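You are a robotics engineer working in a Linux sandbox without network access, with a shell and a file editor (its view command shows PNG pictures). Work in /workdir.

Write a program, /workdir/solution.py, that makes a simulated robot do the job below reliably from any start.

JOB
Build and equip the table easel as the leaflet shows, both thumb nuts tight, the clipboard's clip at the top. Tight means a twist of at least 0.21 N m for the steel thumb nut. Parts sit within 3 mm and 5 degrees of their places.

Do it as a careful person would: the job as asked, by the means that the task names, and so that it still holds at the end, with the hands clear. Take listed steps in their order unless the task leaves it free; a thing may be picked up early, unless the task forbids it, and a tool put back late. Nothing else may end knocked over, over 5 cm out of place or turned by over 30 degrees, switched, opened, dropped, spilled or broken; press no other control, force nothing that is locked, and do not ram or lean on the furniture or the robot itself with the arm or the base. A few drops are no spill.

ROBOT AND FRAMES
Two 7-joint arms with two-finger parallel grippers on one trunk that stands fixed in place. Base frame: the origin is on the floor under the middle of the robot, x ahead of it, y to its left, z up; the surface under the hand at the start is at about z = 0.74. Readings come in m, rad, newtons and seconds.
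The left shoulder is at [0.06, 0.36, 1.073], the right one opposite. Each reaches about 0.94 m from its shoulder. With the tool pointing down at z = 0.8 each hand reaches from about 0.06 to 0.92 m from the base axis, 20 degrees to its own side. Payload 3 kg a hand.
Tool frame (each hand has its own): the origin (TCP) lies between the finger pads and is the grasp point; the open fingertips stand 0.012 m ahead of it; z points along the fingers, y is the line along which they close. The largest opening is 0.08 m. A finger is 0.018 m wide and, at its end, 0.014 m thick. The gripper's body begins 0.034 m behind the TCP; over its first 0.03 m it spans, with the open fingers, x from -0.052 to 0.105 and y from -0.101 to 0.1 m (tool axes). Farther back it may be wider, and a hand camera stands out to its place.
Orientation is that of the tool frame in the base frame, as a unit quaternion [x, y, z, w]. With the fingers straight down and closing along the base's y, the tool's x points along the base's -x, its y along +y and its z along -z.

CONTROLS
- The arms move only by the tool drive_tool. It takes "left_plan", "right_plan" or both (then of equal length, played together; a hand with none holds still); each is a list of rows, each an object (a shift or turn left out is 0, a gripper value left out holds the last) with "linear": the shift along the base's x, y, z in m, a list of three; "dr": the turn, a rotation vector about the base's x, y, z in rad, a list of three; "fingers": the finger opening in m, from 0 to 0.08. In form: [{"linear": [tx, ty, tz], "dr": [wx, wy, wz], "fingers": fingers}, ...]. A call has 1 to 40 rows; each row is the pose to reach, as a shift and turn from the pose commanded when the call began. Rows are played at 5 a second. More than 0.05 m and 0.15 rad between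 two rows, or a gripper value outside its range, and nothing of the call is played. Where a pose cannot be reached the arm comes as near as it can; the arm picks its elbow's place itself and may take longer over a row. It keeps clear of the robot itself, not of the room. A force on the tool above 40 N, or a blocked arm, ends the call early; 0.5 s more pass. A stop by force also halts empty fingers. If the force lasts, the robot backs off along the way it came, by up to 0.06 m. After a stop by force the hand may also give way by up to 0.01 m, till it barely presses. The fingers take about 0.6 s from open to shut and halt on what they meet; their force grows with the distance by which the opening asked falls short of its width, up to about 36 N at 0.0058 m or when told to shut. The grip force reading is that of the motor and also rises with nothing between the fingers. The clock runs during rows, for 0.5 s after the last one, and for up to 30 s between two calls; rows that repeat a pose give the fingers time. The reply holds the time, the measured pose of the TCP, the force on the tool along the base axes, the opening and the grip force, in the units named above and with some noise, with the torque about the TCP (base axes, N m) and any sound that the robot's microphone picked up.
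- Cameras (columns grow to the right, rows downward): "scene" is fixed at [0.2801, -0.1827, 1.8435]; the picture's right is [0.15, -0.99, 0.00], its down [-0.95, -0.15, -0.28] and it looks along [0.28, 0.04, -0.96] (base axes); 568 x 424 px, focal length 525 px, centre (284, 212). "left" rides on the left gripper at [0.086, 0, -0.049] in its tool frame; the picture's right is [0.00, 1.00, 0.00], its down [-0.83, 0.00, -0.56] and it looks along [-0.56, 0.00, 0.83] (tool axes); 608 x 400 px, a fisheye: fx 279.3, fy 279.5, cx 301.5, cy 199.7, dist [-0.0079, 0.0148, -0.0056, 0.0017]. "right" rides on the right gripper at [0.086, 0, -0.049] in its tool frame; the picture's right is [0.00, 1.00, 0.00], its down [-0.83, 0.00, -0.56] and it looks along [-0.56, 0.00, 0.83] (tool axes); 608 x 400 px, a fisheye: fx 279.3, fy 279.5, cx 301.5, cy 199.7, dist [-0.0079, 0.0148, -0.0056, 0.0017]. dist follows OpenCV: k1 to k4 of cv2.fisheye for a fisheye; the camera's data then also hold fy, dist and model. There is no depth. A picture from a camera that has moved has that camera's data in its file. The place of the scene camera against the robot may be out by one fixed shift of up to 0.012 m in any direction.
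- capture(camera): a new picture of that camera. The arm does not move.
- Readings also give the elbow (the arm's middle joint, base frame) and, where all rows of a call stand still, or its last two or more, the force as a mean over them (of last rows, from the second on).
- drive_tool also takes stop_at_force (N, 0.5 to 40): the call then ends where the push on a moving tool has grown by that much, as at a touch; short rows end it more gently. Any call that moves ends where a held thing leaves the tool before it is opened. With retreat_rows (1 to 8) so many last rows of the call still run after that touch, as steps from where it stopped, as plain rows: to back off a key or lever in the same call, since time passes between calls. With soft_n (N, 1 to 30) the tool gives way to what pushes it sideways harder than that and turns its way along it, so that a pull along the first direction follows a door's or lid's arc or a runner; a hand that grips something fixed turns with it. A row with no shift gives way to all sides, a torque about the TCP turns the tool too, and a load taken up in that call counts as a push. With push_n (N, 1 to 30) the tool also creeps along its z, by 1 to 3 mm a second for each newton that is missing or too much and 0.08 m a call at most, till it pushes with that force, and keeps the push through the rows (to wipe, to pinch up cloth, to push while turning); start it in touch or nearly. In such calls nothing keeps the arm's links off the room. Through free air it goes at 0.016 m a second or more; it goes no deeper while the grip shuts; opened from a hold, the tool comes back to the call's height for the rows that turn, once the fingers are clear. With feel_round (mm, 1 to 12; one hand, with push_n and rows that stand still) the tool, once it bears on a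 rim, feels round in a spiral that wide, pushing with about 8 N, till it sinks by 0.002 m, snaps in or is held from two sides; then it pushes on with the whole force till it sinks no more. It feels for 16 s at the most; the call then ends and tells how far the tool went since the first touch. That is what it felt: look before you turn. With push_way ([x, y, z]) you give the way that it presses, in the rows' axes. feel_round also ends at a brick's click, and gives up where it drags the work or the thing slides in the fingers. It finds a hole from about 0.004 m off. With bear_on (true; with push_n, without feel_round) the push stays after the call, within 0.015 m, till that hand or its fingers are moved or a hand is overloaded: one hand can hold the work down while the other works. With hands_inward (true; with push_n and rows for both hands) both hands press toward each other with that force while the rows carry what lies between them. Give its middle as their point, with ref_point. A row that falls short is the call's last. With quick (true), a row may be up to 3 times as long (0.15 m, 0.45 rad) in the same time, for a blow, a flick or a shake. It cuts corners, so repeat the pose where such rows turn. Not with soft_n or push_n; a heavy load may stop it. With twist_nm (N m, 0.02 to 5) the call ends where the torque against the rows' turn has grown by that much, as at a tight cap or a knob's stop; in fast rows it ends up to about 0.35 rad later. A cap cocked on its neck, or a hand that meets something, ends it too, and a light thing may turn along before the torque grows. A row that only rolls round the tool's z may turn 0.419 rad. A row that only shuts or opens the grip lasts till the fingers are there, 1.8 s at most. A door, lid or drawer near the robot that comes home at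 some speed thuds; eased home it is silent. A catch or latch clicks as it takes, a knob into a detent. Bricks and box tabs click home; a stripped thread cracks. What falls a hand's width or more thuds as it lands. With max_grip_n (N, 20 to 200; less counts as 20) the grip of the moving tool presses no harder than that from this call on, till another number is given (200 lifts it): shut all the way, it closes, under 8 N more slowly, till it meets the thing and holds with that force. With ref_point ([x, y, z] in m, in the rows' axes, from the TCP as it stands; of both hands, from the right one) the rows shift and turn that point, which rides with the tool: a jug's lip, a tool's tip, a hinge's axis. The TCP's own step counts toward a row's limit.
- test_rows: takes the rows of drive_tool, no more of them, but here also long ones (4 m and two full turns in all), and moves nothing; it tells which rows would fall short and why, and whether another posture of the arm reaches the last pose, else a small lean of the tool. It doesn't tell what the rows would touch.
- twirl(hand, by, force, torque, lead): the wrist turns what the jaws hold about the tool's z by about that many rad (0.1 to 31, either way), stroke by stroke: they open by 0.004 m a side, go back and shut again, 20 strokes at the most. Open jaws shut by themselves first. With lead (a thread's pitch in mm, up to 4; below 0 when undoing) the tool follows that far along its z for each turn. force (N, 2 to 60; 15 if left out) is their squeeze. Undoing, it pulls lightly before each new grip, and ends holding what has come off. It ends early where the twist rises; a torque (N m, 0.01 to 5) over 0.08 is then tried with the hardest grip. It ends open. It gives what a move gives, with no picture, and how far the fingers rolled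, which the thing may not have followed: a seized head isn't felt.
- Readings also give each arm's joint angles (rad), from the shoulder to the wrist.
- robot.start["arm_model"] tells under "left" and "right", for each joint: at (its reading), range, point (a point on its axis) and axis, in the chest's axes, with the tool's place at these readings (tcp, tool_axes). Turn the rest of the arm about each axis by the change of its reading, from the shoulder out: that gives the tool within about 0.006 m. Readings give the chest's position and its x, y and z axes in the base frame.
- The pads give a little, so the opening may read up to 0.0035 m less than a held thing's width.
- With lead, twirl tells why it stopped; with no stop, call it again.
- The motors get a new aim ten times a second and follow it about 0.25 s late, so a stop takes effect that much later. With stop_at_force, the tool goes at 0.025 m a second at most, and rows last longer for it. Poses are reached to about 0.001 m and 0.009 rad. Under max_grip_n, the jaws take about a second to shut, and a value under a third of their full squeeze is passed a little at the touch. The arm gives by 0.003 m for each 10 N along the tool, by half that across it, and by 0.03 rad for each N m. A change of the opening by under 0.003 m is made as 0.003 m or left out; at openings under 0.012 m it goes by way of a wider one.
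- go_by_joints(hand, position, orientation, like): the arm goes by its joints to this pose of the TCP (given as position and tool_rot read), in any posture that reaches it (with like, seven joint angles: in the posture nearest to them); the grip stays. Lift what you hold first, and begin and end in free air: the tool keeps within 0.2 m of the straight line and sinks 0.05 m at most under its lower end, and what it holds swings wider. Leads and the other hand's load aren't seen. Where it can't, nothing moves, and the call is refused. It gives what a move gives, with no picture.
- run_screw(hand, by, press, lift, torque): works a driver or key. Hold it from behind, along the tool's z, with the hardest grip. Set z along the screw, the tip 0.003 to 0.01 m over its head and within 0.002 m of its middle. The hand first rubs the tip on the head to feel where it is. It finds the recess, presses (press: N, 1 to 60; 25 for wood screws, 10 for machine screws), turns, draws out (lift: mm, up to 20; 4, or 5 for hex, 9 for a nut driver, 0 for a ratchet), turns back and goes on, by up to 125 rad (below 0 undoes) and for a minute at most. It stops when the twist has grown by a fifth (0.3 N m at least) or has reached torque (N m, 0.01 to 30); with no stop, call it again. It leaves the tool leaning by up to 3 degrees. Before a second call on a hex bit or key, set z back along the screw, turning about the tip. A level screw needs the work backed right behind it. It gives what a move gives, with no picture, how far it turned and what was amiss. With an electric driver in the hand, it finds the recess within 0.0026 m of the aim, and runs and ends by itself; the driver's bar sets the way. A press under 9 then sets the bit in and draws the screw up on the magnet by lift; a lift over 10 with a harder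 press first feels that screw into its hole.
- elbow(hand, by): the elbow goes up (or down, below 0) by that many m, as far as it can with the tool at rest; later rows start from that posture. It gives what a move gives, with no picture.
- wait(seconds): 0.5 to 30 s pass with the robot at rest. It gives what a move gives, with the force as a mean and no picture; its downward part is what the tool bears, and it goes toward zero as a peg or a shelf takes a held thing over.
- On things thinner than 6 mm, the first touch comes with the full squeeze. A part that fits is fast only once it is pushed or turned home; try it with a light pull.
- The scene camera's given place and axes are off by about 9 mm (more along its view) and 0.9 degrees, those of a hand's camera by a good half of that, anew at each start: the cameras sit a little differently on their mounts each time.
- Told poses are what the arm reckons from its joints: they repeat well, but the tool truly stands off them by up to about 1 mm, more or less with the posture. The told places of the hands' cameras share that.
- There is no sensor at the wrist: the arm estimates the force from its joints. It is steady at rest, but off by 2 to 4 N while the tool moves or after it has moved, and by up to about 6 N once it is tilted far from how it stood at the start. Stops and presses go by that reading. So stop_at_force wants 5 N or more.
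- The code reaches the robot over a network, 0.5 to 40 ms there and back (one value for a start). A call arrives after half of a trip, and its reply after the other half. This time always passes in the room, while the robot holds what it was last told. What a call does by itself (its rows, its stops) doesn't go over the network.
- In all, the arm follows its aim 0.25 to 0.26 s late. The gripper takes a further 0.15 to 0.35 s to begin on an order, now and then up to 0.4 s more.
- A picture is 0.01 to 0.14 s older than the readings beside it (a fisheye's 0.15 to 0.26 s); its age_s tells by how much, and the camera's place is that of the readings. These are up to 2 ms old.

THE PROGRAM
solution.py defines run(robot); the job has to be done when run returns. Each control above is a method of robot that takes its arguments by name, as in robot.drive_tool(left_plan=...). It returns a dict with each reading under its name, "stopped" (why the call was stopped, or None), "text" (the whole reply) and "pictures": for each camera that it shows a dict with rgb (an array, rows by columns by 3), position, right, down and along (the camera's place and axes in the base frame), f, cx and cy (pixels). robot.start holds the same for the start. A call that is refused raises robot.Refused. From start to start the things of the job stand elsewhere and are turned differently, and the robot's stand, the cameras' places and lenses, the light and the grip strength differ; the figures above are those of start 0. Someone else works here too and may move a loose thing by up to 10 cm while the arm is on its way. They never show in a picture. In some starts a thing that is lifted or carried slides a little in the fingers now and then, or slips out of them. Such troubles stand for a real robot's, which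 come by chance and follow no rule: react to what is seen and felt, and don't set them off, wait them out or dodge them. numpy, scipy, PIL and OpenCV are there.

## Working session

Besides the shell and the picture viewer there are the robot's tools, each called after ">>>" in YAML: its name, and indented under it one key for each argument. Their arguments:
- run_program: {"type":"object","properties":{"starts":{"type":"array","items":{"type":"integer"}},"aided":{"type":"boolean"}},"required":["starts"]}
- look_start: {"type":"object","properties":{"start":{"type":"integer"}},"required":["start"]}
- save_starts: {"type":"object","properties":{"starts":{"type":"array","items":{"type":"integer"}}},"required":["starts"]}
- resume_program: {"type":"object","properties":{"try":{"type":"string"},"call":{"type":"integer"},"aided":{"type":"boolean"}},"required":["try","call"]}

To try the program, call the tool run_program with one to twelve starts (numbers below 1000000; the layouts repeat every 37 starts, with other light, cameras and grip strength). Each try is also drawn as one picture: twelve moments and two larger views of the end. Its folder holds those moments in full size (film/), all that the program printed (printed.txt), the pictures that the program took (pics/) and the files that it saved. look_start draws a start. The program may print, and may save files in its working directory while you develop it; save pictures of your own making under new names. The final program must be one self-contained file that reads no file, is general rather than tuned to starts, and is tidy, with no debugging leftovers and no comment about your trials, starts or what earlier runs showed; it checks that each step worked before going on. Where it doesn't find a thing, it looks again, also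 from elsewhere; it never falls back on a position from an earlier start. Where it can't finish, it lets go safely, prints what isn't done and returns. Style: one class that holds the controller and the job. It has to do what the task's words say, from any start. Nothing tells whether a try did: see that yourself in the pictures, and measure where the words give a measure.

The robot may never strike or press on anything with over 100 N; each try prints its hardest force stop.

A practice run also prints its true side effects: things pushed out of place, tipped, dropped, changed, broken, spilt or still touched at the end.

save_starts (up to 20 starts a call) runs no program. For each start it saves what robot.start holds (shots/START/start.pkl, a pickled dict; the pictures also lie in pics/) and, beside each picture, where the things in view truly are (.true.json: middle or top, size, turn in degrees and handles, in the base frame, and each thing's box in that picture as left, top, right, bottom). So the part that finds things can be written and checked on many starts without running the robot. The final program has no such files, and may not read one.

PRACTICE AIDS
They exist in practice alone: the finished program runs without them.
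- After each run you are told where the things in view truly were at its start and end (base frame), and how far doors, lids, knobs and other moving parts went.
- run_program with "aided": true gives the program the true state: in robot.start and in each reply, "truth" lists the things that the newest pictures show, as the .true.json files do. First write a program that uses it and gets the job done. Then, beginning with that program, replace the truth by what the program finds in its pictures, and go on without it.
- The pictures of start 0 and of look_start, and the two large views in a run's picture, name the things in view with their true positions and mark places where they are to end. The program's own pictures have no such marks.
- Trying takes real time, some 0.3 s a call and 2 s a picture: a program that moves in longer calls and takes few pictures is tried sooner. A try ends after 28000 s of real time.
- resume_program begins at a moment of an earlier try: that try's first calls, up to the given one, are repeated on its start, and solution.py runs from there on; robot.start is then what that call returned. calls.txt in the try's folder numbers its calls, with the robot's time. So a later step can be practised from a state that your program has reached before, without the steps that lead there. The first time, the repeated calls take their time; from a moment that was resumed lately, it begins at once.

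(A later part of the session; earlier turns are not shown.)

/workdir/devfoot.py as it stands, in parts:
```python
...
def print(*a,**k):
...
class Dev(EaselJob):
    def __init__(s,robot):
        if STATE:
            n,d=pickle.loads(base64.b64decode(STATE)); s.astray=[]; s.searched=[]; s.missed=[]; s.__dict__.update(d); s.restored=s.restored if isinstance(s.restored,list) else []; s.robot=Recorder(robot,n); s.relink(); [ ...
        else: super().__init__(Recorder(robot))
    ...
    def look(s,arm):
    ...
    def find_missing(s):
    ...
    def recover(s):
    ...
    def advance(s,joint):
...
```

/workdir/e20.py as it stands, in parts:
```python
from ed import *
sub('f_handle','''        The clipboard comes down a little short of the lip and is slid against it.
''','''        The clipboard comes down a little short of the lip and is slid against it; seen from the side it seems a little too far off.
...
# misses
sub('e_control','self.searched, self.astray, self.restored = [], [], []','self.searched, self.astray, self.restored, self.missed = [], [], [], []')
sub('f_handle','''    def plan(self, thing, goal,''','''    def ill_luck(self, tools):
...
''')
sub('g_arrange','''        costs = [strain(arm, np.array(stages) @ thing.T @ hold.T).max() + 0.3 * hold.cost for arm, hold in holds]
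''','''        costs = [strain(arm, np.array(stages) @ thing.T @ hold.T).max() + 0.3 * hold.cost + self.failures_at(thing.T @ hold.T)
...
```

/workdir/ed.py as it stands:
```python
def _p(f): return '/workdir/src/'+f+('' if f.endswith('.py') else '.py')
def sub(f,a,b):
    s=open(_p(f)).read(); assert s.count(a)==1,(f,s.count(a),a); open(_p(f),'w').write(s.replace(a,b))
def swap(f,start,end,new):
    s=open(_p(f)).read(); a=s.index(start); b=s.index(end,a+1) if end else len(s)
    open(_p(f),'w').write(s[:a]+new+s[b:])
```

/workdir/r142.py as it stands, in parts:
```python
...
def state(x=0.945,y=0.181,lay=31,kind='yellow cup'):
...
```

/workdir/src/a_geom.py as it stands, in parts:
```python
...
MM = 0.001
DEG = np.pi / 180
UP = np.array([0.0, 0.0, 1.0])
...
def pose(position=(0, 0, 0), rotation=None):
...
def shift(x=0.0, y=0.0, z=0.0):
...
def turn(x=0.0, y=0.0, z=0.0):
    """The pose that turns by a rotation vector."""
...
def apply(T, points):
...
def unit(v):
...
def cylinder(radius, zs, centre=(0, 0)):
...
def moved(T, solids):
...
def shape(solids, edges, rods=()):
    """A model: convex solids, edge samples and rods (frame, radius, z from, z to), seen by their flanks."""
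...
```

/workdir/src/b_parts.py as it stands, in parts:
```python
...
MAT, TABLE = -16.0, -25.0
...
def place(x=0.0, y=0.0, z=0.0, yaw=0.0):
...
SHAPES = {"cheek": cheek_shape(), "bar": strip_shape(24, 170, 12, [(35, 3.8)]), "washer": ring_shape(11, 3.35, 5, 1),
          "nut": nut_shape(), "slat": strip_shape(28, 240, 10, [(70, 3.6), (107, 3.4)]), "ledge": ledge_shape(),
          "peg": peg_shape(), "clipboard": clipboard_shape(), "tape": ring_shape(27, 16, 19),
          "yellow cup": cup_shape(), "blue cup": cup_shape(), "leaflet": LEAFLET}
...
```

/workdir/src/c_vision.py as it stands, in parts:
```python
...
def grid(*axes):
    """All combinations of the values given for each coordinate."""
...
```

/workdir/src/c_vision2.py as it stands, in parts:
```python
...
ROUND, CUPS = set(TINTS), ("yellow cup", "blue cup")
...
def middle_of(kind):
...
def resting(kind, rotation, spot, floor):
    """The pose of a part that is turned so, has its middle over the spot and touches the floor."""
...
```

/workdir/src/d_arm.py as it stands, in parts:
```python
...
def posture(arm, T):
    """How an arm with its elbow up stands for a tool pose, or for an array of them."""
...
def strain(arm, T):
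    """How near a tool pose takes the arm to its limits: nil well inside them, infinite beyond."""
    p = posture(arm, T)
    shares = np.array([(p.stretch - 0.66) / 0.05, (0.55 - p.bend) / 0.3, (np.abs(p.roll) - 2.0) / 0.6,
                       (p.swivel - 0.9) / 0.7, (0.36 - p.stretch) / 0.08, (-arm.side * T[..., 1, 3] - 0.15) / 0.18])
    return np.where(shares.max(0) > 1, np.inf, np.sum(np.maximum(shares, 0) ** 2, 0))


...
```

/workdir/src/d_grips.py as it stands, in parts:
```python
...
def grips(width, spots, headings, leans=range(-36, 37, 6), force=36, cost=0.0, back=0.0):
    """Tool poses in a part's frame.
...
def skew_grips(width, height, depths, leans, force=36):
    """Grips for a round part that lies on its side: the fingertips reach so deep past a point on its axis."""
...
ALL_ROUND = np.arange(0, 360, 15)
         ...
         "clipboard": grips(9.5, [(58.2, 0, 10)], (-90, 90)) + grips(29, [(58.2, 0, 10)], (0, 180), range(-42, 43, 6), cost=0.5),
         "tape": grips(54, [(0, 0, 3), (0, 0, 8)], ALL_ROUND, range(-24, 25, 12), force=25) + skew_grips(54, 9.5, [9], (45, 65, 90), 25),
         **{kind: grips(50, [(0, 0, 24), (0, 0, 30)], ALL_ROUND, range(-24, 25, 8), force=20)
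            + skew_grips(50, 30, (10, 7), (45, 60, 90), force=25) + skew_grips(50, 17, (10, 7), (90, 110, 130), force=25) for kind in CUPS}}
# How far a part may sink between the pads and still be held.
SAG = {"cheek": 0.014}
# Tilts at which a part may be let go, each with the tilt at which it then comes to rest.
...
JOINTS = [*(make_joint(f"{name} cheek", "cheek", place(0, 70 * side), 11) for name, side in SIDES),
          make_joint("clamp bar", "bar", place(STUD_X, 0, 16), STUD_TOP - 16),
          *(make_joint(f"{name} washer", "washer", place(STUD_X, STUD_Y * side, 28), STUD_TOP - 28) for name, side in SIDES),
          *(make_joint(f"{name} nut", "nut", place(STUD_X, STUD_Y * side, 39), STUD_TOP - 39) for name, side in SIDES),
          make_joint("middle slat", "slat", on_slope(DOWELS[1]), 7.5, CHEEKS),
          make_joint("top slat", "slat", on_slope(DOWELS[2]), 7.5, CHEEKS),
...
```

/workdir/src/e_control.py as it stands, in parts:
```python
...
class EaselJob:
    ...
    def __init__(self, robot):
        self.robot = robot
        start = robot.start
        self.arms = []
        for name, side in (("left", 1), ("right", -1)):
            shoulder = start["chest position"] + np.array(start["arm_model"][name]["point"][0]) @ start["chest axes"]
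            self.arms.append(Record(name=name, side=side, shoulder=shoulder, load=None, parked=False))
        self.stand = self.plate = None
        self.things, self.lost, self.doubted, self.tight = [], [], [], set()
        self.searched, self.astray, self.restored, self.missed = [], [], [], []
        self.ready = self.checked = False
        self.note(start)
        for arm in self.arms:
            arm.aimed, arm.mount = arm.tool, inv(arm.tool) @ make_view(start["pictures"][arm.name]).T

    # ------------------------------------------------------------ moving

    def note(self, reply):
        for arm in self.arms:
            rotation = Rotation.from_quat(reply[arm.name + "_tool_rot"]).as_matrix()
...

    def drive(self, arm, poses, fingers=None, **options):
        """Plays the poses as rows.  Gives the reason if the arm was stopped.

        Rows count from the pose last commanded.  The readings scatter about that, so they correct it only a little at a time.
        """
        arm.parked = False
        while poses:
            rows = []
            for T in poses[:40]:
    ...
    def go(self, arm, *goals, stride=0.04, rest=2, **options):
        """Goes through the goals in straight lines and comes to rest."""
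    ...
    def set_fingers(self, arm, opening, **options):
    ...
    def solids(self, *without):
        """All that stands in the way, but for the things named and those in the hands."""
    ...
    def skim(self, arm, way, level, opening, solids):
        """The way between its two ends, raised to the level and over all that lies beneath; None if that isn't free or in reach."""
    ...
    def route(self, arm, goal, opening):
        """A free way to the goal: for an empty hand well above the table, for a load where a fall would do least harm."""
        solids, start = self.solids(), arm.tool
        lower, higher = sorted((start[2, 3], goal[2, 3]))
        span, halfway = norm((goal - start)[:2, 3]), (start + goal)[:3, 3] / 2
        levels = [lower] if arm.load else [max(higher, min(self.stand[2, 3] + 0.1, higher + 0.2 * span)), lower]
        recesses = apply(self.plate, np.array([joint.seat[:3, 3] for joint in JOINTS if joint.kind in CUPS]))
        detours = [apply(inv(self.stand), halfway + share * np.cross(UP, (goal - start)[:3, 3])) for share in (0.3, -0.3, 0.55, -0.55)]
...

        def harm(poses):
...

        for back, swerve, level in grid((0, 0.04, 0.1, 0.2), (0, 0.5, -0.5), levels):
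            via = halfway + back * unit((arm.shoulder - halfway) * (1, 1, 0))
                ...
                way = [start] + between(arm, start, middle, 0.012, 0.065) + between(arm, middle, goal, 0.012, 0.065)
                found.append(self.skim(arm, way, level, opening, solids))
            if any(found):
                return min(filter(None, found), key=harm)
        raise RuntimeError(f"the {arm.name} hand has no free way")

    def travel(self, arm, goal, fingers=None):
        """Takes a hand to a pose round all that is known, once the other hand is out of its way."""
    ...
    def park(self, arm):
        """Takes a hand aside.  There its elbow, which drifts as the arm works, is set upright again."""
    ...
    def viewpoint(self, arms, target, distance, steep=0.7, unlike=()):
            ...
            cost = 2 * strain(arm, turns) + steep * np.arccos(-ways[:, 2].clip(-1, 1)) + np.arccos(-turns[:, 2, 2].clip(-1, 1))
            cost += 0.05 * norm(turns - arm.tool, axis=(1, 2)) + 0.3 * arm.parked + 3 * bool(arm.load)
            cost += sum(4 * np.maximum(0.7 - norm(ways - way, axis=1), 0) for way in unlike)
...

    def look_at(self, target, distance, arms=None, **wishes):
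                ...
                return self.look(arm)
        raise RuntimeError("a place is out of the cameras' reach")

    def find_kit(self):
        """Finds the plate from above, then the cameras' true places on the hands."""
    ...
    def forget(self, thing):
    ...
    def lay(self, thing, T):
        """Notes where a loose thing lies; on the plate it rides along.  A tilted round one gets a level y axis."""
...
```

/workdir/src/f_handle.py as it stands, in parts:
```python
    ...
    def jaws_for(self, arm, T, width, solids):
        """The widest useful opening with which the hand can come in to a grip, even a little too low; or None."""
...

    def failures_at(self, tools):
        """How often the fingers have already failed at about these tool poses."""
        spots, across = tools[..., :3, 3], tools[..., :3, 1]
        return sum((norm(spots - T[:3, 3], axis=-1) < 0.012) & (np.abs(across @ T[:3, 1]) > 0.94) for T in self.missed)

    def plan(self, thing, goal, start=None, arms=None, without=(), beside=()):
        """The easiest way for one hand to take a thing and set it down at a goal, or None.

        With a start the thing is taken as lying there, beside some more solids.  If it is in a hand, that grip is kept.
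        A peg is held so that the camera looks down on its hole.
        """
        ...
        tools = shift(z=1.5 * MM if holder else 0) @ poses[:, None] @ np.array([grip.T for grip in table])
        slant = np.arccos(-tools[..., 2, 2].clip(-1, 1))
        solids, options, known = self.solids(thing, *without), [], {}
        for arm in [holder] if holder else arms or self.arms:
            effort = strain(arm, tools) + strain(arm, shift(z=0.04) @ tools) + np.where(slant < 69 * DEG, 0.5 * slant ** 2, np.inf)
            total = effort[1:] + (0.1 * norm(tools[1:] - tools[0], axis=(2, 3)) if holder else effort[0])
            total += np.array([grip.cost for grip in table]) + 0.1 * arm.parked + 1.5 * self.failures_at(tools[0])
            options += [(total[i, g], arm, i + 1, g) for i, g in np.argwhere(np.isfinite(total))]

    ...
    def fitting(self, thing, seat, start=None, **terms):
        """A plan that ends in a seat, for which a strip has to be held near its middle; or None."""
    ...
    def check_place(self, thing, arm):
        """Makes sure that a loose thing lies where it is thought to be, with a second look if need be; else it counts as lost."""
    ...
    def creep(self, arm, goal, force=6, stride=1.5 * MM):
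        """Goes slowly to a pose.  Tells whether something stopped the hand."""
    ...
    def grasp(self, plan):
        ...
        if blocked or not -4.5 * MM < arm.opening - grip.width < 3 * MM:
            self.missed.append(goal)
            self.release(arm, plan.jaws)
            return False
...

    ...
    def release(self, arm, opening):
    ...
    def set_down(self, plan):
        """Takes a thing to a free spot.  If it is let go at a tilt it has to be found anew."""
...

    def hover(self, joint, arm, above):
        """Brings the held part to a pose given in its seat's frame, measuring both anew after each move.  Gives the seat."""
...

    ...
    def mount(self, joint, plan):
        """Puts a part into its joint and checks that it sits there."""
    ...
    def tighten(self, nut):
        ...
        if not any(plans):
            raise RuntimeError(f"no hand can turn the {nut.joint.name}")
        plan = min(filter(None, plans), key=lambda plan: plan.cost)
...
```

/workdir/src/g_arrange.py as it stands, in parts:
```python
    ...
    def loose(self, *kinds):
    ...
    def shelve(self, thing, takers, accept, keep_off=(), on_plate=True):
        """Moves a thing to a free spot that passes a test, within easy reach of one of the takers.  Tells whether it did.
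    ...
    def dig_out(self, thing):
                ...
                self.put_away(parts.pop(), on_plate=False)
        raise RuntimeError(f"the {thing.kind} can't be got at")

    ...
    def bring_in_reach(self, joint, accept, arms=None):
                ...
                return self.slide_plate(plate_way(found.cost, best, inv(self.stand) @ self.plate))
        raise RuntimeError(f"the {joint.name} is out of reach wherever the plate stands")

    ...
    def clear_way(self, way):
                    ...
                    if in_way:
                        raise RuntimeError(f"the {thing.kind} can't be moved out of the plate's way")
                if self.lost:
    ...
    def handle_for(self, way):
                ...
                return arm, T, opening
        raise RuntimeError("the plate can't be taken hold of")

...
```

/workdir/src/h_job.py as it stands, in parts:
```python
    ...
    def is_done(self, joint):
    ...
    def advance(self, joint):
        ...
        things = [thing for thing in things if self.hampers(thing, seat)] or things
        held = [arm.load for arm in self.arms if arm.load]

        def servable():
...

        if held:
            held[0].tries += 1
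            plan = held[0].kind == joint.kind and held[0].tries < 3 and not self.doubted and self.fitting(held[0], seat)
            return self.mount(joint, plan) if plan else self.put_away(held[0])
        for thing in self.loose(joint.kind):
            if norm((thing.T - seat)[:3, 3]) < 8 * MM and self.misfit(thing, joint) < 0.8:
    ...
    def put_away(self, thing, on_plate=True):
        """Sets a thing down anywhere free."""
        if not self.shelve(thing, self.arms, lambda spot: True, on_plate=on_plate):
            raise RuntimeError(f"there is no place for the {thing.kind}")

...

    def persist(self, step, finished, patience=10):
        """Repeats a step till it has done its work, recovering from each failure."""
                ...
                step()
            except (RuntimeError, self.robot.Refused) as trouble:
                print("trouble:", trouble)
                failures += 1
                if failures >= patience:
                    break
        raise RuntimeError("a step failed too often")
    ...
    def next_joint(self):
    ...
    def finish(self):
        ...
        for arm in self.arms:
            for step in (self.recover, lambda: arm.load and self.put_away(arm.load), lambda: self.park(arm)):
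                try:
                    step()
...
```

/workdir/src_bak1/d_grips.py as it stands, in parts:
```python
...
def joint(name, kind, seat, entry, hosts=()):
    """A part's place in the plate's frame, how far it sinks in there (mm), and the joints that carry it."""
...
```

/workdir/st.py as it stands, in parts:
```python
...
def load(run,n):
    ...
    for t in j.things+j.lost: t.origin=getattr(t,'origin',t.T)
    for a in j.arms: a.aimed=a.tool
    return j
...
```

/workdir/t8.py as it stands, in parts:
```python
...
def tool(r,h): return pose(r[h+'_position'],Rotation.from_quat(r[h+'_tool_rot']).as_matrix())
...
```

```bash
cd /workdir && cat > e21.py <<'E'
from ed import *
sub('d_arm','''    """How near a tool pose takes the arm to its limits: nil well inside them, infinite beyond."""''',
 '''    """How near a tool pose takes the arm to its limits: nil well inside them, infinite beyond the share that is allowed."""''')
sub('d_arm','shares.max(0) > 1, np.inf','shares.max(0) > arm.allowed, np.inf')
sub('e_control','shoulder=shoulder, load=None, parked=False))','shoulder=shoulder, load=None, parked=False, allowed=1))')
sub('e_control','''    def drive(self, arm, poses,''','''    def stuck(self, reason):
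        """The error for a step for which there is no plan.  The next try may take the arms nearer to their limits."""
        for arm in self.arms:
            arm.allowed = 1.16
        return RuntimeError(reason)

    def drive(self, arm, poses,''')
sub('e_control','raise RuntimeError(f"the {arm.name} hand has no free way")','raise self.stuck(f"the {arm.name} hand has no free way")')
sub('e_control','raise RuntimeError("a place is out of the cameras\' reach")','raise self.stuck("a place is out of the cameras\' reach")')
sub('e_control','for back, swerve, level in grid((0, 0.04, 0.1, 0.2), (0, 0.5, -0.5), levels):','for rise, back, swerve, level in grid((0, 0.05), (0, 0.04, 0.1, 0.2), (0, 0.5, -0.5), levels):')
sub('e_control','self.skim(arm, way, level, opening, solids))','self.skim(arm, way, level + rise, opening, solids))')
sub('f_handle','raise RuntimeError(f"no hand can turn','raise self.stuck(f"no hand can turn')
sub('g_arrange','raise RuntimeError(f"the {thing.kind} can\'t be got at")','raise self.stuck(f"the {thing.kind} can\'t be got at")')
sub('g_arrange','raise RuntimeError(f"the {joint.name} is out of reach','raise self.stuck(f"the {joint.name} is out of reach')
sub('g_arrange','raise RuntimeError(f"the {thing.kind} can\'t be moved out','raise self.stuck(f"the {thing.kind} can\'t be moved out')
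sub('g_arrange','raise RuntimeError("the plate can\'t be taken hold of")','raise self.stuck("the plate can\'t be taken hold of")')
sub('h_job','raise RuntimeError(f"there is no place','raise self.stuck(f"there is no place')
sub('f_handle','''    def hover(self, joint, arm, above):''','''    def let_down(self, arm):
        """Lowers a load straight down till it rests on something, and lets go of it."""
        thing = arm.load
        self.creep(arm, shift(z=self.stand[2, 3] + TABLE * MM - arm.tool[2, 3]) @ arm.tool, stride=4 * MM)
        self.missed.append(arm.tool)
        self.release(arm, thing.width + 0.01)
        self.forget(thing)

    def hover(self, joint, arm, above):''')
sub('h_job','''        held = [arm.load for arm in self.arms if arm.load]
''','''        holder = next((arm for arm in self.arms if arm.load), None)
''')
sub('h_job','''        if held:
            held[0].tries += 1
            plan = held[0].kind == joint.kind and held[0].tries < 3 and not self.doubted and self.fitting(held[0], seat)
            return self.mount(joint, plan) if plan else self.put_away(held[0])
''','''        if holder:
            held = holder.load
            held.tries += 1
            plan = held.kind == joint.kind and held.tries < 3 and not self.doubted and self.fitting(held, seat)
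            return self.mount(joint, plan) if plan else self.put_away(held) if held.tries < 5 else self.let_down(holder)
''')
sub('h_job','''                step()
            except (RuntimeError, self.robot.Refused) as trouble:
                print("trouble:", trouble)
                failures += 1
''','''                step()
                for arm in self.arms:
                    arm.allowed = 1
            except (RuntimeError, self.robot.Refused) as trouble:
                print("trouble:", trouble)
                failures += 1
''')
sub('h_job','''            for step in (self.recover, lambda: arm.load and self.put_away(arm.load), lambda: self.park(arm)):
''','''            for step in (self.recover, lambda: arm.load and self.put_away(arm.load), lambda: arm.load and self.let_down(arm),
                         lambda: self.park(arm)):
''')
sub('h_job','patience=10','patience=14')
sub('d_grips','''         "tape": grips(54, [(0, 0, 3), (0, 0, 8)], ALL_ROUND, range(-24, 25, 12), force=25) + skew_grips(54, 9.5, [9], (45, 65, 90), 25),
         **{kind: grips(50, [(0, 0, 24), (0, 0, 30)], ALL_ROUND, range(-24, 25, 8), force=20)
''','''         "tape": grips(54, [(0, 0, 3), (0, 0, 8)], ALL_ROUND, range(-24, 25, 12), force=25)
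         + grips(54, [(0, 0, 4)], ALL_ROUND, (-40, 40), force=25, cost=1, back=4) + skew_grips(54, 9.5, [9], (45, 65, 90), 25),
         **{kind: grips(50, [(0, 0, 24), (0, 0, 30)], ALL_ROUND, range(-24, 25, 8), force=20)
            + grips(50, [(0, 0, 32)], ALL_ROUND, (-44, -34, 34, 44), force=25, cost=1, back=8)
''')
E
python e21.py && sed -i 's/for a in j.arms: a.aimed=a.tool/for a in j.arms: a.aimed=a.tool; a.allowed=1/' st.py && sed -i 's/\[setattr(a,"aimed"/[setattr(a,"allowed",1) for a in s.arms]; [setattr(a,"aimed"/' devfoot.py && python r136.py; cat > r142b.py <<'E'
from r142 import *
for x,y in ((0.945,0.181),(0.93,0.25),(0.95,0.2),(0.92,0.13)):
    j,c=state(x,y); t=time.time()
    for jt in JOINTS[-2:]:
        try: j.persist(lambda: j.advance(jt), lambda: j.next_joint() is not jt,2)
        except RuntimeError as e: print(e); break
    print(x,y,j.log,[jt.name for jt in JOINTS if not j.is_done(jt)],time.time()-t,flush=True)
E
timeout 500 python r142b.py
```

```text
[ 597.  -179.6  777.3  -10.6  -18.8   10.8] [ 0.34 -0.15 -0.93] [-0.93 -0.21 -0.3 ] [ 613.3 -180.   747.1    0.   -52.     0. ]
(np.float64(0.07144579560163963), 0, 13) [ 0.   0.  21.7 -4.7 35.8 14.5]
[ 614.8 -179.5  764.8    0.2  -54.9    0.2]
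0.4753161516064589 0.2600017819898757 1.9589323050354164 1.1404050671937669 1.0523811163254622 0.009454461575216566
route to [ 656.6 -176.4  786.7   14.1   34.1  -43.5] [-0.42  0.42 -0.81] [-0.57  0.57  0.59] 0.0 1.4217791564079905 0.0076469864663511215
['shelve nut r [-168  -49  -16]']
trouble: the yellow cup is out of reach wherever the plate stands
trouble: the yellow cup is out of reach wherever the plate stands
trouble: the yellow cup is out of reach wherever the plate stands
trouble: the yellow cup is out of reach wherever the plate stands
a step failed too often
0.945 0.181 [] ['yellow cup', 'blue cup'] 10.035856008529663
trouble: the yellow cup is out of reach wherever the plate stands
0.93 0.25 ['shelve yellow cup l [-157  298  -16]'] [] 50.74380707740784
trouble: the yellow cup is out of reach wherever the plate stands
trouble: the yellow cup is out of reach wherever the plate stands
trouble: the yellow cup is out of reach wherever the plate stands
trouble: the yellow cup is out of reach wherever the plate stands
a step failed too often
0.95 0.2 [] ['yellow cup', 'blue cup'] 9.70691967010498
trouble: the yellow cup is out of reach wherever the plate stands
0.92 0.13 ['shelve yellow cup l [-13 178 -16]', 'REACH 0.716 creep', 'REACH 0.716 grasp', 'REACH 0.715 pick'] [] 51.78094434738159
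```

```bash
cd /workdir && cat > r142c.py <<'E'
from r142 import *
j,c=state(); a=j.arms[0]; S=j.solids(c)+moved(c.T,SHAPES[c.kind].solids); print(a.shoulder)
for z,back in ((32,8),(32,11),(32,14),(35,14)):
  for lean in (30,34,38,42,46):
    best=min(((posture(a,c.T@h.T).stretch,i) for i,h in enumerate(grips(50,[(0,0,z)],ALL_ROUND,[-lean,lean],back=back)) if abs(posture(a,c.T@h.T).roll)<2.7 and j.jaws_for(a,c.T@h.T,0.05,S)),default=None) if False else None
    G=sorted(grips(50,[(0,0,z)],ALL_ROUND,[-lean,lean],back=back),key=lambda h:posture(a,c.T@h.T).stretch)[:2]
    print(z,back,lean,' | '.join(f'{(p:=posture(a,c.T@h.T)).stretch:.4f} b {p.bend:.2f} r {p.roll:.2f} sw {p.swivel:.2f} {j.jaws_for(a,c.T@h.T,0.05,S)}' for h in G))
E
python r142c.py
```

```text
[0.06 0.36 1.07]
32 8 30 0.7353 b 0.63 r -2.46 sw 0.06 0.066 | 0.7353 b 0.63 r 0.68 sw 0.06 0.066
32 8 34 0.7288 b 0.54 r -2.47 sw 0.07 0.066 | 0.7288 b 0.54 r 0.67 sw 0.07 0.066
32 8 38 0.7236 b 0.45 r -2.49 sw 0.09 0.066 | 0.7236 b 0.45 r 0.65 sw 0.09 0.066
32 8 42 0.7199 b 0.36 r -2.51 sw 0.12 0.066 | 0.7199 b 0.36 r 0.63 sw 0.12 None
32 8 46 0.7178 b 0.21 r -2.58 sw 0.19 0.066 | 0.7178 b 0.21 r 0.57 sw 0.19 None
32 11 30 0.7338 b 0.63 r -2.46 sw 0.06 0.066 | 0.7338 b 0.63 r 0.68 sw 0.06 0.066
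32 11 34 0.7272 b 0.54 r -2.47 sw 0.07 0.066 | 0.7272 b 0.54 r 0.67 sw 0.07 0.066
32 11 38 0.7219 b 0.45 r -2.49 sw 0.09 0.066 | 0.7219 b 0.45 r 0.65 sw 0.09 0.066
32 11 42 0.7180 b 0.31 r -2.53 sw 0.13 0.066 | 0.7180 b 0.31 r 0.61 sw 0.13 None
32 11 46 0.7158 b 0.18 r -2.60 sw 0.21 0.066 | 0.7158 b 0.18 r 0.55 sw 0.21 None
32 14 30 0.7324 b 0.63 r -2.46 sw 0.06 0.066 | 0.7324 b 0.63 r 0.68 sw 0.06 0.066
32 14 34 0.7255 b 0.54 r -2.47 sw 0.07 0.066 | 0.7255 b 0.54 r 0.67 sw 0.07 0.066
32 14 38 0.7201 b 0.45 r -2.49 sw 0.09 0.066 | 0.7201 b 0.45 r 0.65 sw 0.09 0.066
32 14 42 0.7161 b 0.27 r -2.54 sw 0.14 0.066 | 0.7161 b 0.27 r 0.60 sw 0.14 None
32 14 46 0.7139 b 0.16 r -2.61 sw 0.23 0.066 | 0.7139 b 0.16 r 0.53 sw 0.23 None
35 14 30 0.7317 b 0.63 r -2.46 sw 0.06 0.066 | 0.7317 b 0.63 r 0.68 sw 0.06 0.066
35 14 34 0.7249 b 0.54 r -2.47 sw 0.07 0.066 | 0.7249 b 0.54 r 0.67 sw 0.07 0.066
35 14 38 0.7193 b 0.44 r -2.49 sw 0.09 0.066 | 0.7193 b 0.44 r 0.65 sw 0.09 0.066
35 14 42 0.7154 b 0.27 r -2.54 sw 0.15 0.066 | 0.7154 b 0.27 r 0.60 sw 0.15 0.066
35 14 46 0.7130 b 0.15 r 0.52 sw 0.23 None | 0.7130 b 0.15 r -2.62 sw 0.23 0.066
```

```bash
cd /workdir && cat > e22.py <<'E'
from ed import *
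sub('d_grips','''            + grips(50, [(0, 0, 32)], ALL_ROUND, (-44, -34, 34, 44), force=25, cost=1, back=8)
''','''            + [grip for lean, back in ((34, 4), (42, 13))
               for grip in grips(50, [(0, 0, 32)], ALL_ROUND, (-lean, lean), force=25, cost=1, back=back)]
''')
E
python e22.py; timeout 300 python r142b.py; sed -n 80,140p devfoot.py; grep -n "^def resting" -A10 src/*.py;  grep -n "^def peg_shape" -A8 src/*.py; grep -n "^def plate_shape" -A12 src/*.py
```

```text
trouble: the yellow cup is out of reach wherever the plate stands
trouble: the left hand has no free way
trouble: the left hand has no free way
trouble: the left hand has no free way
a step failed too often
0.945 0.181 ['shelve yellow cup l [-13 178 -16]', 'shelve yellow cup l [-13 178 -16]', 'shelve yellow cup l [-13 178 -16]'] ['yellow cup', 'blue cup'] 55.86744165420532
0.93 0.25 ['shelve yellow cup l [-157  298  -16]'] [] 51.24864864349365
trouble: the yellow cup is out of reach wherever the plate stands
trouble: the yellow cup is out of reach wherever the plate stands
trouble: the yellow cup is out of reach wherever the plate stands
trouble: the yellow cup is out of reach wherever the plate stands
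a step failed too often
0.95 0.2 [] ['yellow cup', 'blue cup'] 10.992813348770142
trouble: the left hand has no free way
trouble: the left hand has no free way
trouble: the left hand has no free way
trouble: the left hand has no free way
a step failed too often
0.92 0.13 ['shelve yellow cup l [-13 178 -16]', 'shelve yellow cup l [-13 178 -16]', 'shelve yellow cup l [-13 178 -16]', 'shelve yellow cup l [-13 178 -16]'] ['yellow cup', 'blue cup'] 91.47678589820862
    def recover(s):
        print(f'   [{s.robot.n}] recover'); super().recover(); s.save('recovered')
    def follow(s,arm,goal,fingers=None):
        if not hasattr(s,'drops'):
            s.rng=np.random.default_rng(int(s.robot.start['left_position'][0]*1e6)+SEED); s.drops={}
            for k in (s.rng.choice(DROPS,min(NDROPS,len(DROPS)),replace=False) if DROPS else ()): s.drops[str(k)]=int(s.rng.integers(1,3 if k in('cheek','washer','nut','slat','peg') else 2))
            print('DROPS',s.drops)
        k=arm.load and arm.load.kind
        if k in s.drops and k in DROPS:
            s.drops[k]-=1
            if s.drops[k]==0:
                poses=[arm.tool]+s.route(arm,goal,arm.opening); rows=paced(poses,[0.012]*len(poses)); share=s.rng.uniform(0.1,0.9); i=max(1,int(len(rows)*share))
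                s.drive(arm,rows[:i])
                print(f'   [{s.robot.n}] INJECT drop {k} share {share:.2f} at',mm(inv(s.stand)@arm.load.T))
                thing,arm.load=arm.load,None
                more=(rows[i:]+rows[-1:]*5)[:5]
                if k=='cheek': more=[shift(z=0.01*n)@T for n,T in enumerate(more)]
                s.drive(arm,more,min(0.08,arm.opening+0.008)); arm.load=thing
                s.drive(arm,[arm.aimed]*4,0)
        super().follow(arm,goal,fingers)
    def advance(s,joint):
        if getattr(s,'cur',None)!=joint.name: s.cur=joint.name; s.n0=s.robot.n
        if s.robot.n-s.n0>(330 if joint.kind=='nut' else 230) or s.robot.n>1250 and not STATE: print('giving up (dev): too long'); s.save('stop'); raise KeyError('dev stop')
        return super().advance(joint)
    def slide_plate(s,*a):
        super().slide_plate(*a); s.save('slid')
src/c_vision2.py:70:def resting(kind, rotation, spot, floor):
src/c_vision2.py-71-    """The pose of a part that is turned so, has its middle over the spot and touches the floor."""
src/c_vision2.py-72-    T = pose(spot) @ rotation @ pose(-middle_of(kind))
src/c_vision2.py-73-    return shift(z=floor - min(apply(T, s.corners)[:, 2].min() for s in SHAPES[kind].solids)) @ T
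src/c_vision2.py-74-
src/c_vision2.py-75-
src/c_vision2.py-76-def showing(views, spot, solids):
src/c_vision2.py-77-    """The three nearest of the views that show a spot."""
src/c_vision2.py-78-    around = [s for s in solids if clearance(spot[None], [s]) > 3 * MM]
src/c_vision2.py-79-    able = [view for view in views if in_frame(view, project(view, spot), 12) and norm(view.T[:3, 3] - spot) < 0.42
src/c_vision2.py-80-            and not hidden(view.T[:3, 3], spot[None], view.blinds + around, 0)[0]]
src/b_parts.py:80:def peg_shape():
src/b_parts.py-81-    head = hull(np.vstack([ring_points(6.8, 9, 16), ring_points(6.8, 24.2, 16), ring_points(4, 28, 16)]))
src/b_parts.py-82-    return shape([head, cylinder(3, (0, 9))], [circle(4, 28, 12), circle(6.8, 24.2, 12), circle(6.8, 9, 16)],
src/b_parts.py-83-                 [(np.eye(4), 6.8, 9, 24.2), (np.eye(4), 3, 0, 9)])
src/b_parts.py-84-
src/b_parts.py-85-
src/b_parts.py-86-def cup_shape():
src/b_parts.py-87-    body = hull(np.vstack([ring_points(22, 0, 16), ring_points(25, 4, 16), ring_points(25, 46, 16)]))
src/b_parts.py-88-    return shape([body], [circle(25, 46, 40), circle(22, 46, 40)], [(np.eye(4), 25, 5, 46)])
src/b_parts.py:20:def plate_shape():
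src/b_parts.py-21-    edges = [box_edges((-112, 124.6), (-198, 122), (MAT, 0), 6), circle(15.3, 20, 24, (80, -164))]
src/b_parts.py-22-    edges += [rectangle((-70.6, 70.6), (y - 6.6, y + 6.6), 0, dark=1) for y in (-70, 70)]
src/b_parts.py-23-    edges += [circle(26, 0, 36, (x, -164), dark=1) for x in (-78, -2)]
src/b_parts.py-24-    solids = [box((-112, 124.6), (-198, 122), (MAT, 0)), cylinder(15.3, (0, 20), (80, -164))]
src/b_parts.py-25-    solids += [cylinder(3, (0, STUD_TOP), (STUD_X, y)) for y in (-STUD_Y, STUD_Y)]
src/b_parts.py-26-    rods = [(place(STUD_X, y), 2.9, 0, STUD_TOP - 3) for y in (-STUD_Y, STUD_Y)]
src/b_parts.py-27-    return shape(solids, edges, rods + [(place(80, -164), 15.3, 0, 18)])
src/b_parts.py-28-
src/b_parts.py-29-
src/b_parts.py-30-def cheek_shape():
src/b_parts.py-31-    ridge = [(x, on_slope(x)[2, 3] / MM) for x in (-99, 58.5)]
src/b_parts.py-32-    profile = [(-70, 0), (-99, 0), *ridge, (58.5, 15.7), (120.5, 15.7), (120.5, 0), (70, 0)]
```

```bash
cd /workdir && cat > e23.py <<'E'
from ed import *
sub('d_grips','''            + [grip for lean, back in ((34, 4), (42, 13))
               for grip in grips(50, [(0, 0, 32)], ALL_ROUND, (-lean, lean), force=25, cost=1, back=back)]
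''','''            + grips(50, [(0, 0, 32)], ALL_ROUND, (-35, 35), force=25, cost=1, back=8)
''')
sub('d_grips','(-40, 40), force=25, cost=1, back=4)','(-35, 35), force=25, cost=1, back=4)')
sub('e_control','''        raise self.stuck(f"the {arm.name} hand has no free way")''','''        self.missed.append(goal)
        raise self.stuck(f"the {arm.name} hand has no free way")''')
swap('f_handle','    def failures_at(','    def plan(','''    def failures_at(self, tools):
        """How often a hand has already failed at about these tool poses, or on its way to them."""
        count = np.zeros(tools.shape[:-2])
        for T in self.missed:
            apart = norm((tools - T)[..., :3, 3], axis=-1)
            same_line = np.abs(tools[..., :3, 1] @ T[:3, 1]) > 0.94
            count += (apart < 0.012) & same_line | (apart < 0.04) & (norm((tools - T)[..., :3, :3], axis=(-1, -2)) < 0.3)
        return count

''')
sub('f_handle','''        slant = np.arccos(-tools[..., 2, 2].clip(-1, 1))
''','''        slant = np.arccos(-tools[..., 2, 2].clip(-1, 1))
        toll = np.where(slant < 69 * DEG, 0.5 * slant ** 2, np.inf) + 1.5 * self.failures_at(tools)
''')
sub('f_handle',''' + np.where(slant < 69 * DEG, 0.5 * slant ** 2, np.inf)
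            total =''',''' + toll
            total =''')
sub('f_handle',''' + 0.1 * arm.parked + 1.5 * self.failures_at(tools[0])''',''' + 0.1 * arm.parked''')
sub('e_control',''' + 0.3 * arm.parked + 3 * bool(arm.load)''',''' + 0.3 * arm.parked + 3 * bool(arm.load) + self.failures_at(turns)''')
E
python e23.py; sed -i 's/,2)$/,4)/' r142b.py; sed -i 's/for x,y in .*/for x,y in ((0.93,0.25),(0.92,0.13),(0.935,0.2)):/' r142b.py; timeout 400 python r142b.py
cat > x4.py <<'E'
def run(robot):
    j=Dev(robot); j.find_kit(); j.find_missing()
    var=int(abs(robot.start['left_position'][0])*1e4)%2
    def true_peg(c):
        xs=[x for x in j.robot.truth if 'peg' in x['name']]; x=min(xs,key=lambda x:norm(np.array(x['centre'])-c)); return np.array(x['centre'])
    def mypeg(): return min(j.loose('peg'),key=lambda t:abs(t.T[2,2])+norm((t.T-j.stand@place(-155,-30))[:2,3]))
    peg=min(j.loose('peg'),key=lambda t:-t.T[2,2])
    for h in (90,135,45,180,0,225,270):
        spot=resting('peg',turn(z=h*DEG)@turn(y=90*DEG),apply(j.stand,(-0.16,-0.03,0)),j.stand[2,3]+MAT*MM)
        for t in j.loose(*ROUND):
            if t is not peg and norm((t.T-spot)[:2,3])<0.085: j.shelve(t,j.arms,lambda s:True,moved(spot,[cylinder(80,(0,1))]) and moved(j.stand@place(-160,-30,-16),[cylinder(80,(0,1))]),on_plate=True)
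        plan=j.plan(peg,spot)
        if plan: j.set_down(plan); break
    j.find_missing(); sign=1
    for depth,lean,head,along,length in [(2.5,0,0,1,20),(4.5,0,0,1,20),(1,0,0,1,20),(2.5,0,90,1,20),(2.5,24,0,1,20),(2.5,-24,0,1,20),(2.5,0,0,0,20),(2.5,0,90,0,20),(1.2,0,0,0,20),(2.5,24,0,0,20),(2.5,24,90,0,20),(2.5,0,0,0.7,20),(2.5,0,0,0,35)]:
      try:
        peg=mypeg(); mid=apply(peg.T,middle_of('peg')); ax=unit(peg.T[:3,2]*(1,1,0)); side=np.cross(UP,ax)
        home=apply(j.stand,(-0.16,-0.03,0))-mid
        way=along*ax*(np.sign(ax@home) or 1)+np.sqrt(1-along**2)*side*(np.sign(side@home) or 1); way*=length*MM
        top=max(apply(peg.T,s.corners)[:,2].max() for s in SHAPES['peg'].solids)
        opts=[(strain(a,T),a,T) for a in j.arms for f,l in ((0,lean),(180,-lean)) for T in [shift(*(mid+2.5*MM*ax)[:2],top)@turn(z=np.arctan2(ax[1],ax[0]))@grips(0,[(0,0,0)],[head+f],[l])[0].T]]
        c,arm,T=min(opts,key=lambda o:o[0]+0.5*o[1].parked)
        if not np.isfinite(c): print('skip',depth,lean,head); continue
        j.travel(arm,T@shift(z=-0.035),0.03); j.look(arm); p0=true_peg(mid)
        j.go(arm,T@shift(z=-0.008),stride=8*MM,rest=4,fingers=0); f0=arm.force
        start=shift(z=-depth*MM)@T
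        j.go(arm,start,stride=4*MM,rest=4); f1=arm.force; z1=(arm.tool-T)[2,3]
        st=j.go(arm,pose(way)@start,stride=4*MM,rest=3,stop_at_force=25); f2=arm.force
        j.go(arm,shift(z=0.03)@arm.tool,stride=8*MM); j.set_fingers(arm,0.03); j.look(arm); p1=true_peg(mid)
        print(f'EXP depth {depth} lean {lean} head {head} along {along} len {length}: est err {((mid-p0)*1000).round(1)} moved along way {(p1-p0)@unit(way)*1000:.0f} total {norm(p1-p0)*1000:.0f} z {z1*1000:.1f} F {f1-f0} {f2-f0} {bool(st)} headward {np.sign(way@ax)}')
        j.lay(peg,pose((p1-p0)*(1,1,0))@peg.T)
        j.check_place(peg,arm)
      except RuntimeError as e:
        print('trouble',e); j.recover(); j.find_missing()
E
python build.py devfoot.py x4.py
```

```text
0.93 0.25 ['shelve yellow cup l [-157  298  -16]'] [] 53.53368139266968
trouble: the yellow cup is out of reach wherever the plate stands
0.92 0.13 ['shelve yellow cup l [-13 178 -16]', 'REACH 0.718 creep', 'REACH 0.718 grasp', 'REACH 0.717 pick'] [] 57.53359127044678
trouble: the yellow cup is out of reach wherever the plate stands
0.935 0.2 ['shelve yellow cup l [-13 178 -16]', 'REACH 0.716 creep', 'REACH 0.716 grasp', 'REACH 0.715 pick'] [] 56.69304943084717
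2562 lines
```

>>> run_program:
  starts: [3,6]
  aided: true

```text
start 3: the program crashed; ended at 251 s after 116 calls; force stops 0; side effects: none; picture: runs/040_start3/film.png
truly, at the start (base frame, m): black clamp bar middle [0.695, 0.3, 0.765], turned -90.0 degrees; lipped easel ledge middle [0.88, 0.3, 0.773], turned -90.0 degrees; easel cheek middle [0.69, -0.335, 0.802], turned -180.0 degrees; easel slat middle [0.755, 0.3, 0.764], turned -90.0 degrees; red stop peg middle [0.72, -0.26, 0.763], turned 26.0 degrees; nylon washer middle [0.783, 0.277, 0.751], turned 139.0 degrees; blue water cup middle [0.581, 0.399, 0.772], turned 157.0 degrees; easel cheek middle [0.62, -0.335, 0.802], turned -180.0 degrees; easel slat middle [0.816, 0.3, 0.764], turned -90.0 degrees; red stop peg middle [0.579, -0.279, 0.763], turned 70.0 degrees; nylon washer middle [0.583, 0.162, 0.751], turned 99.0 degrees; yellow water cup middle [0.615, 0.302, 0.772], turned -90.0 degrees; green low-tack tape middle [0.641, 0.217, 0.758], turned -84.0 degrees; sketch clipboard middle [0.82, -0.335, 0.771], turned -90.0 degrees; steel thumb nut middle [0.605, 0.015, 0.757], turned -90.0 degrees; steel thumb nut middle [0.572, -0.035, 0.757], turned -80.0 degrees
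truly, at the end (base frame, m): black clamp bar middle [0.695, 0.3, 0.765], turned -90.0 degrees; lipped easel ledge middle [0.88, 0.3, 0.773], turned -90.0 degrees; easel cheek middle [0.69, -0.335, 0.802], turned -180.0 degrees; easel slat middle [0.755, 0.3, 0.764], turned -90.0 degrees; red stop peg middle [0.72, -0.26, 0.763], turned 26.0 degrees; nylon washer middle [0.783, 0.277, 0.751], turned 139.0 degrees; blue water cup middle [0.581, 0.399, 0.772], turned 157.0 degrees; easel cheek middle [0.62, -0.335, 0.802], turned -180.0 degrees; easel slat middle [0.816, 0.3, 0.764], turned -90.0 degrees; red stop peg middle [0.617, -0.068, 0.756], turned -42.0 degrees; nylon washer middle [0.583, 0.162, 0.751], turned 99.0 degrees; yellow water cup middle [0.615, 0.302, 0.772], turned -90.0 degrees; green low-tack tape middle [0.641, 0.217, 0.758], turned -84.0 degrees; sketch clipboard middle [0.82, -0.335, 0.771], turned -90.0 degrees; steel thumb nut middle [0.619, 0.117, 0.757], turned -90.0 degrees; steel thumb nut middle [0.705, 0.022, 0.773], turned -82.0 degrees
Traceback (most recent call last):
  File "solution.py", line 2541, in run
    if plan: j.set_down(plan); break
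             ~~~~~~~~~~^^^^^^
  File "solution.py", line 1712, in set_down
    self.travel(arm, self.aim(arm, shift(z=0.016 + SAG.get(thing.kind, 0)) @ plan.goal))
    ~~~~~~~~~~~^^^^^^^^^^^^^^^^^^^^^^^^^^^^^^^^^^^^^^^^^^^^^^^^^^^^^^^^^^^^^^^^^^^^^^^^^
  File "solution.py", line 1221, in travel
    self.follow(arm, goal, fingers)
    ~~~~~~~~~~~^^^^^^^^^^^^^^^^^^^^
  File "solution.py", line 2522, in follow
    super().follow(arm,goal,fingers)
    ~~~~~~~~~~~~~~^^^^^^^^^^^^^^^^^^
  File "solution.py", line 1228, in follow
    stopped = self.drive(arm, paced(poses, strides) + [goal] * 3, fingers)
  File "solution.py", line 1124, in drive
    raise RuntimeError(f"the {thing.kind} slipped out of the fingers")
RuntimeError: the peg slipped out of the fingers

start 6: the program ran to its end; ended at 620 s after 315 calls; force stops 8, the hardest at 46 N; side effects: none; picture: runs/040_start6/film.png
truly, at the start (base frame, m): black clamp bar middle [0.695, 0.3, 0.765], turned -90.0 degrees; lipped easel ledge middle [0.88, 0.3, 0.773], turned -90.0 degrees; easel cheek middle [0.69, -0.335, 0.802], turned -180.0 degrees; easel slat middle [0.755, 0.3, 0.764], turned -90.0 degrees; red stop peg middle [0.755, -0.201, 0.763], turned -38.0 degrees; nylon washer middle [0.664, 0.177, 0.751], turned 69.0 degrees; blue water cup middle [0.595, 0.402, 0.772], turned 132.0 degrees; easel cheek middle [0.62, -0.335, 0.802], turned -180.0 degrees; easel slat middle [0.816, 0.3, 0.764], turned -90.0 degrees; red stop peg middle [0.634, -0.198, 0.763], turned 25.0 degrees; nylon washer middle [0.729, 0.207, 0.751], turned -113.0 degrees; yellow water cup middle [0.634, 0.287, 0.772], turned 116.0 degrees; green low-tack tape middle [0.583, 0.203, 0.758], turned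 46.0 degrees; sketch clipboard middle [0.82, -0.335, 0.771], turned -90.0 degrees; steel thumb nut middle [0.583, 0.019, 0.757], turned -137.0 degrees; steel thumb nut middle [0.605, -0.047, 0.757], turned -90.0 degrees
truly, at the end (base frame, m): black clamp bar middle [0.701, 0.322, 0.765], turned -90.0 degrees; lipped easel ledge middle [0.886, 0.321, 0.773], turned -90.0 degrees; easel cheek middle [0.692, -0.312, 0.802], turned 180.0 degrees; easel slat middle [0.761, 0.322, 0.764], turned -90.0 degrees; red stop peg middle [0.758, -0.179, 0.763], turned -38.0 degrees; nylon washer middle [0.669, 0.199, 0.751], turned 69.0 degrees; blue water cup middle [0.602, 0.425, 0.772], turned 132.0 degrees; easel cheek middle [0.573, -0.313, 0.76], turned 0.0 degrees; easel slat middle [0.822, 0.321, 0.764], turned -90.0 degrees; red stop peg middle [0.622, -0.183, 0.756], turned -87.0 degrees; nylon washer middle [0.734, 0.229, 0.751], turned -114.0 degrees; yellow water cup middle [0.64, 0.31, 0.772], turned 115.0 degrees; green low-tack tape middle [0.588, 0.226, 0.758], turned 46.0 degrees; sketch clipboard middle [0.822, -0.314, 0.771], turned -90.0 degrees; steel thumb nut middle [0.613, 0.152, 0.757], turned -138.0 degrees; steel thumb nut middle [0.709, 0.044, 0.773], turned -82.0 degrees
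```

```bash
cd /workdir && grep -E "EXP|trouble|skip|stopped|found|SOUND" runs/040_start6/trace.txt | cut -c1-230 | tail -45
```

```text
   [30] found washer [-111.62  154.22  -15.72   -0.09   -0.04   -0.02] 0.98 141 TRUE d=[-0.3  0.9 -0.4] tilt 0 vs 0
   [30] found washer [-46.73 184.18 -15.76   0.04  -0.12  -0.02] 0.97 108 TRUE d=[-0.4  0.9 -0.4] tilt 0 vs 0
   [30] found tape [-192.08  180.66  -15.57    0.09   -0.03   -0.02] 0.9 188 TRUE d=[ 0.3  1.3 -0.2] tilt 0 vs 0
   [30] found peg [-141.12 -221.23  -15.47    0.01    0.09   -0.02] 0.9 130 TRUE d=[ 0.4  0.5 -0.6] tilt 0 vs 0
   [30] found peg [ -19.76 -224.33  -15.38   -0.1     0.07   -0.02] 0.9 88 TRUE d=[ 0.7  0.4 -0.5] tilt 0 vs 0
   [35] found yellow cup [-141.54  264.1   -15.67   -0.08    0.2    -0.02] 0.93 223 TRUE d=[-0.1  0.8 -0.8] tilt 0 vs 0
   [39] found nut [-170.58  -69.93  -15.9    -0.05   -0.11   -0.02] 0.89 113 TRUE d=[-0.2  0.8 -1.1] tilt 0 vs 0
   [43] found nut [-192.43   -3.81  -15.48    0.     -0.04   -0.02] 0.93 119 TRUE d=[-0.   0.9 -0.6] tilt 0 vs 0
   [47] found blue cup [-181.05  378.33  -15.94    0.06    0.19   -0.02] 0.91 219 TRUE d=[-0.7 -0.  -1.1] tilt 0 vs 0
== [47] t=99 cpu=21 found
EXP depth 2.5 lean 0 head 0 along 1 len 20: est err [ 0.4  0.5 -0.6] moved along way 4 total 36 z 0.7 F [-2.3 -0.1  7.1] [-0.3  0.4 -0.3] False headward -1.0
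trouble the peg isn't where it was
   [154] found peg [-136.39 -254.26   -8.22  126.54    4.91 -123.4 ] 0.83 50 TRUE d=[ 0.1  0.3 -0.7] tilt 90 vs 91
== [154] t=307 cpu=56 found
   [158] drive_tool stopped: stopped in row 3 (right hand): the force on the tool passed its limit at 40 N (the readings are from after the
   [159] drive_tool stopped: stopped in row 6 (right hand): the force on the tool passed its limit at 44 N (the readings are from after the
EXP depth 4.5 lean 0 head 0 along 1 len 20: est err [ 0.1  0.3 -0.7] moved along way 0 total 0 z 39.6 F [ 0.5  3.2 -1.7] [ 0.1  3.2 -2.7] True headward -1.0
   [169] drive_tool stopped: stopped in row 3 (right hand): the force on the tool passed its limit at 40 N (the readings are from after the
   [170] drive_tool stopped: stopped in row 7 (right hand): the force on the tool passed its limit at 46 N (the readings are from after the
EXP depth 1 lean 0 head 0 along 1 len 20: est err [ 0.5  0.5 -1.1] moved along way 0 total 0 z 40.2 F [ 1.2  0.9 -3.4] [ 0.4  1.4 -3.8] True headward -1.0
   [180] drive_tool stopped: stopped in row 6 (right hand): the force on the tool passed its limit at 40 N (the readings are from after the
   [181] drive_tool stopped: stopped in row 7 (right hand): the force on the tool passed its limit at 40 N (the readings are from after the
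EXP depth 2.5 lean 0 head 90 along 1 len 20: est err [ 0.7  0.6 -0.8] moved along way 2 total 2 z 19.1 F [-0.6 -0.9  0.9] [ 0.2 -0.6  2.6] True headward -1.0
EXP depth 2.5 lean 24 head 0 along 1 len 20: est err [ 0.7  0.3 -0.8] moved along way 1 total 1 z 2.2 F [-5.6  6.4  8.2] [ 0.6 -0.5 -0.2] True headward -1.0
trouble the peg isn't where it was
   [232] found peg [-133.28 -255.04   -7.97  124.79    4.27 -125.68] 0.91 40 TRUE d=[ 0.2  0.7 -0. ] tilt 90 vs 90
== [232] t=466 cpu=84 found
EXP depth 2.5 lean -24 head 0 along 1 len 20: est err [ 0.2  0.7 -0. ] moved along way 0 total 0 z 4.4 F [-0.2 -0.5 13.6] [-0.9 -0.7  1.6] True headward -1.0
EXP depth 2.5 lean 0 head 0 along 0 len 20: est err [-0.   1.3 -0.2] moved along way 0 total 0 z 2.4 F [-5.7  0.3  9.4] [1.4 0.9 0.7] True headward 1.0
EXP depth 2.5 lean 0 head 90 along 0 len 20: est err [-0.   0.9 -0.3] moved along way 0 total 0 z 2.7 F [-4.2 -1.4 10.1] [ 0.   0.9 -1.3] True headward 1.0
EXP depth 1.2 lean 0 head 0 along 0 len 20: est err [0.2 0.4 0.2] moved along way 4 total 4 z 2.0 F [-1.6 -2.1  7.8] [-1.1  1.   5.8] False headward -1.0
EXP depth 2.5 lean 24 head 0 along 0 len 20: est err [0.4 0.5 0.6] moved along way 7 total 7 z 0.7 F [-2.5  2.5  4.8] [-1.5  0.2  6. ] False headward -1.0
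EXP depth 2.5 lean 24 head 90 along 0 len 20: est err [-0.3  0.9 -1.7] moved along way 8 total 8 z 0.8 F [-4.  -1.7  9.9] [ 0.5 -2.1  5.9] False headward -1.0
EXP depth 2.5 lean 0 head 0 along 0.7 len 20: est err [ 0.3 -0.2 -1.7] moved along way 10 total 10 z 1.5 F [-2.7 -0.4  8.3] [ 9.3 -1.2 11.2] False headward 1.0
EXP depth 2.5 lean 0 head 0 along 0 len 35: est err [ 0.5 -0.2 -0.1] moved along way 24 total 24 z 0.2 F [-1.3  0.6  4.7] [0.4 1.2 0.2] True headward -1.0
```

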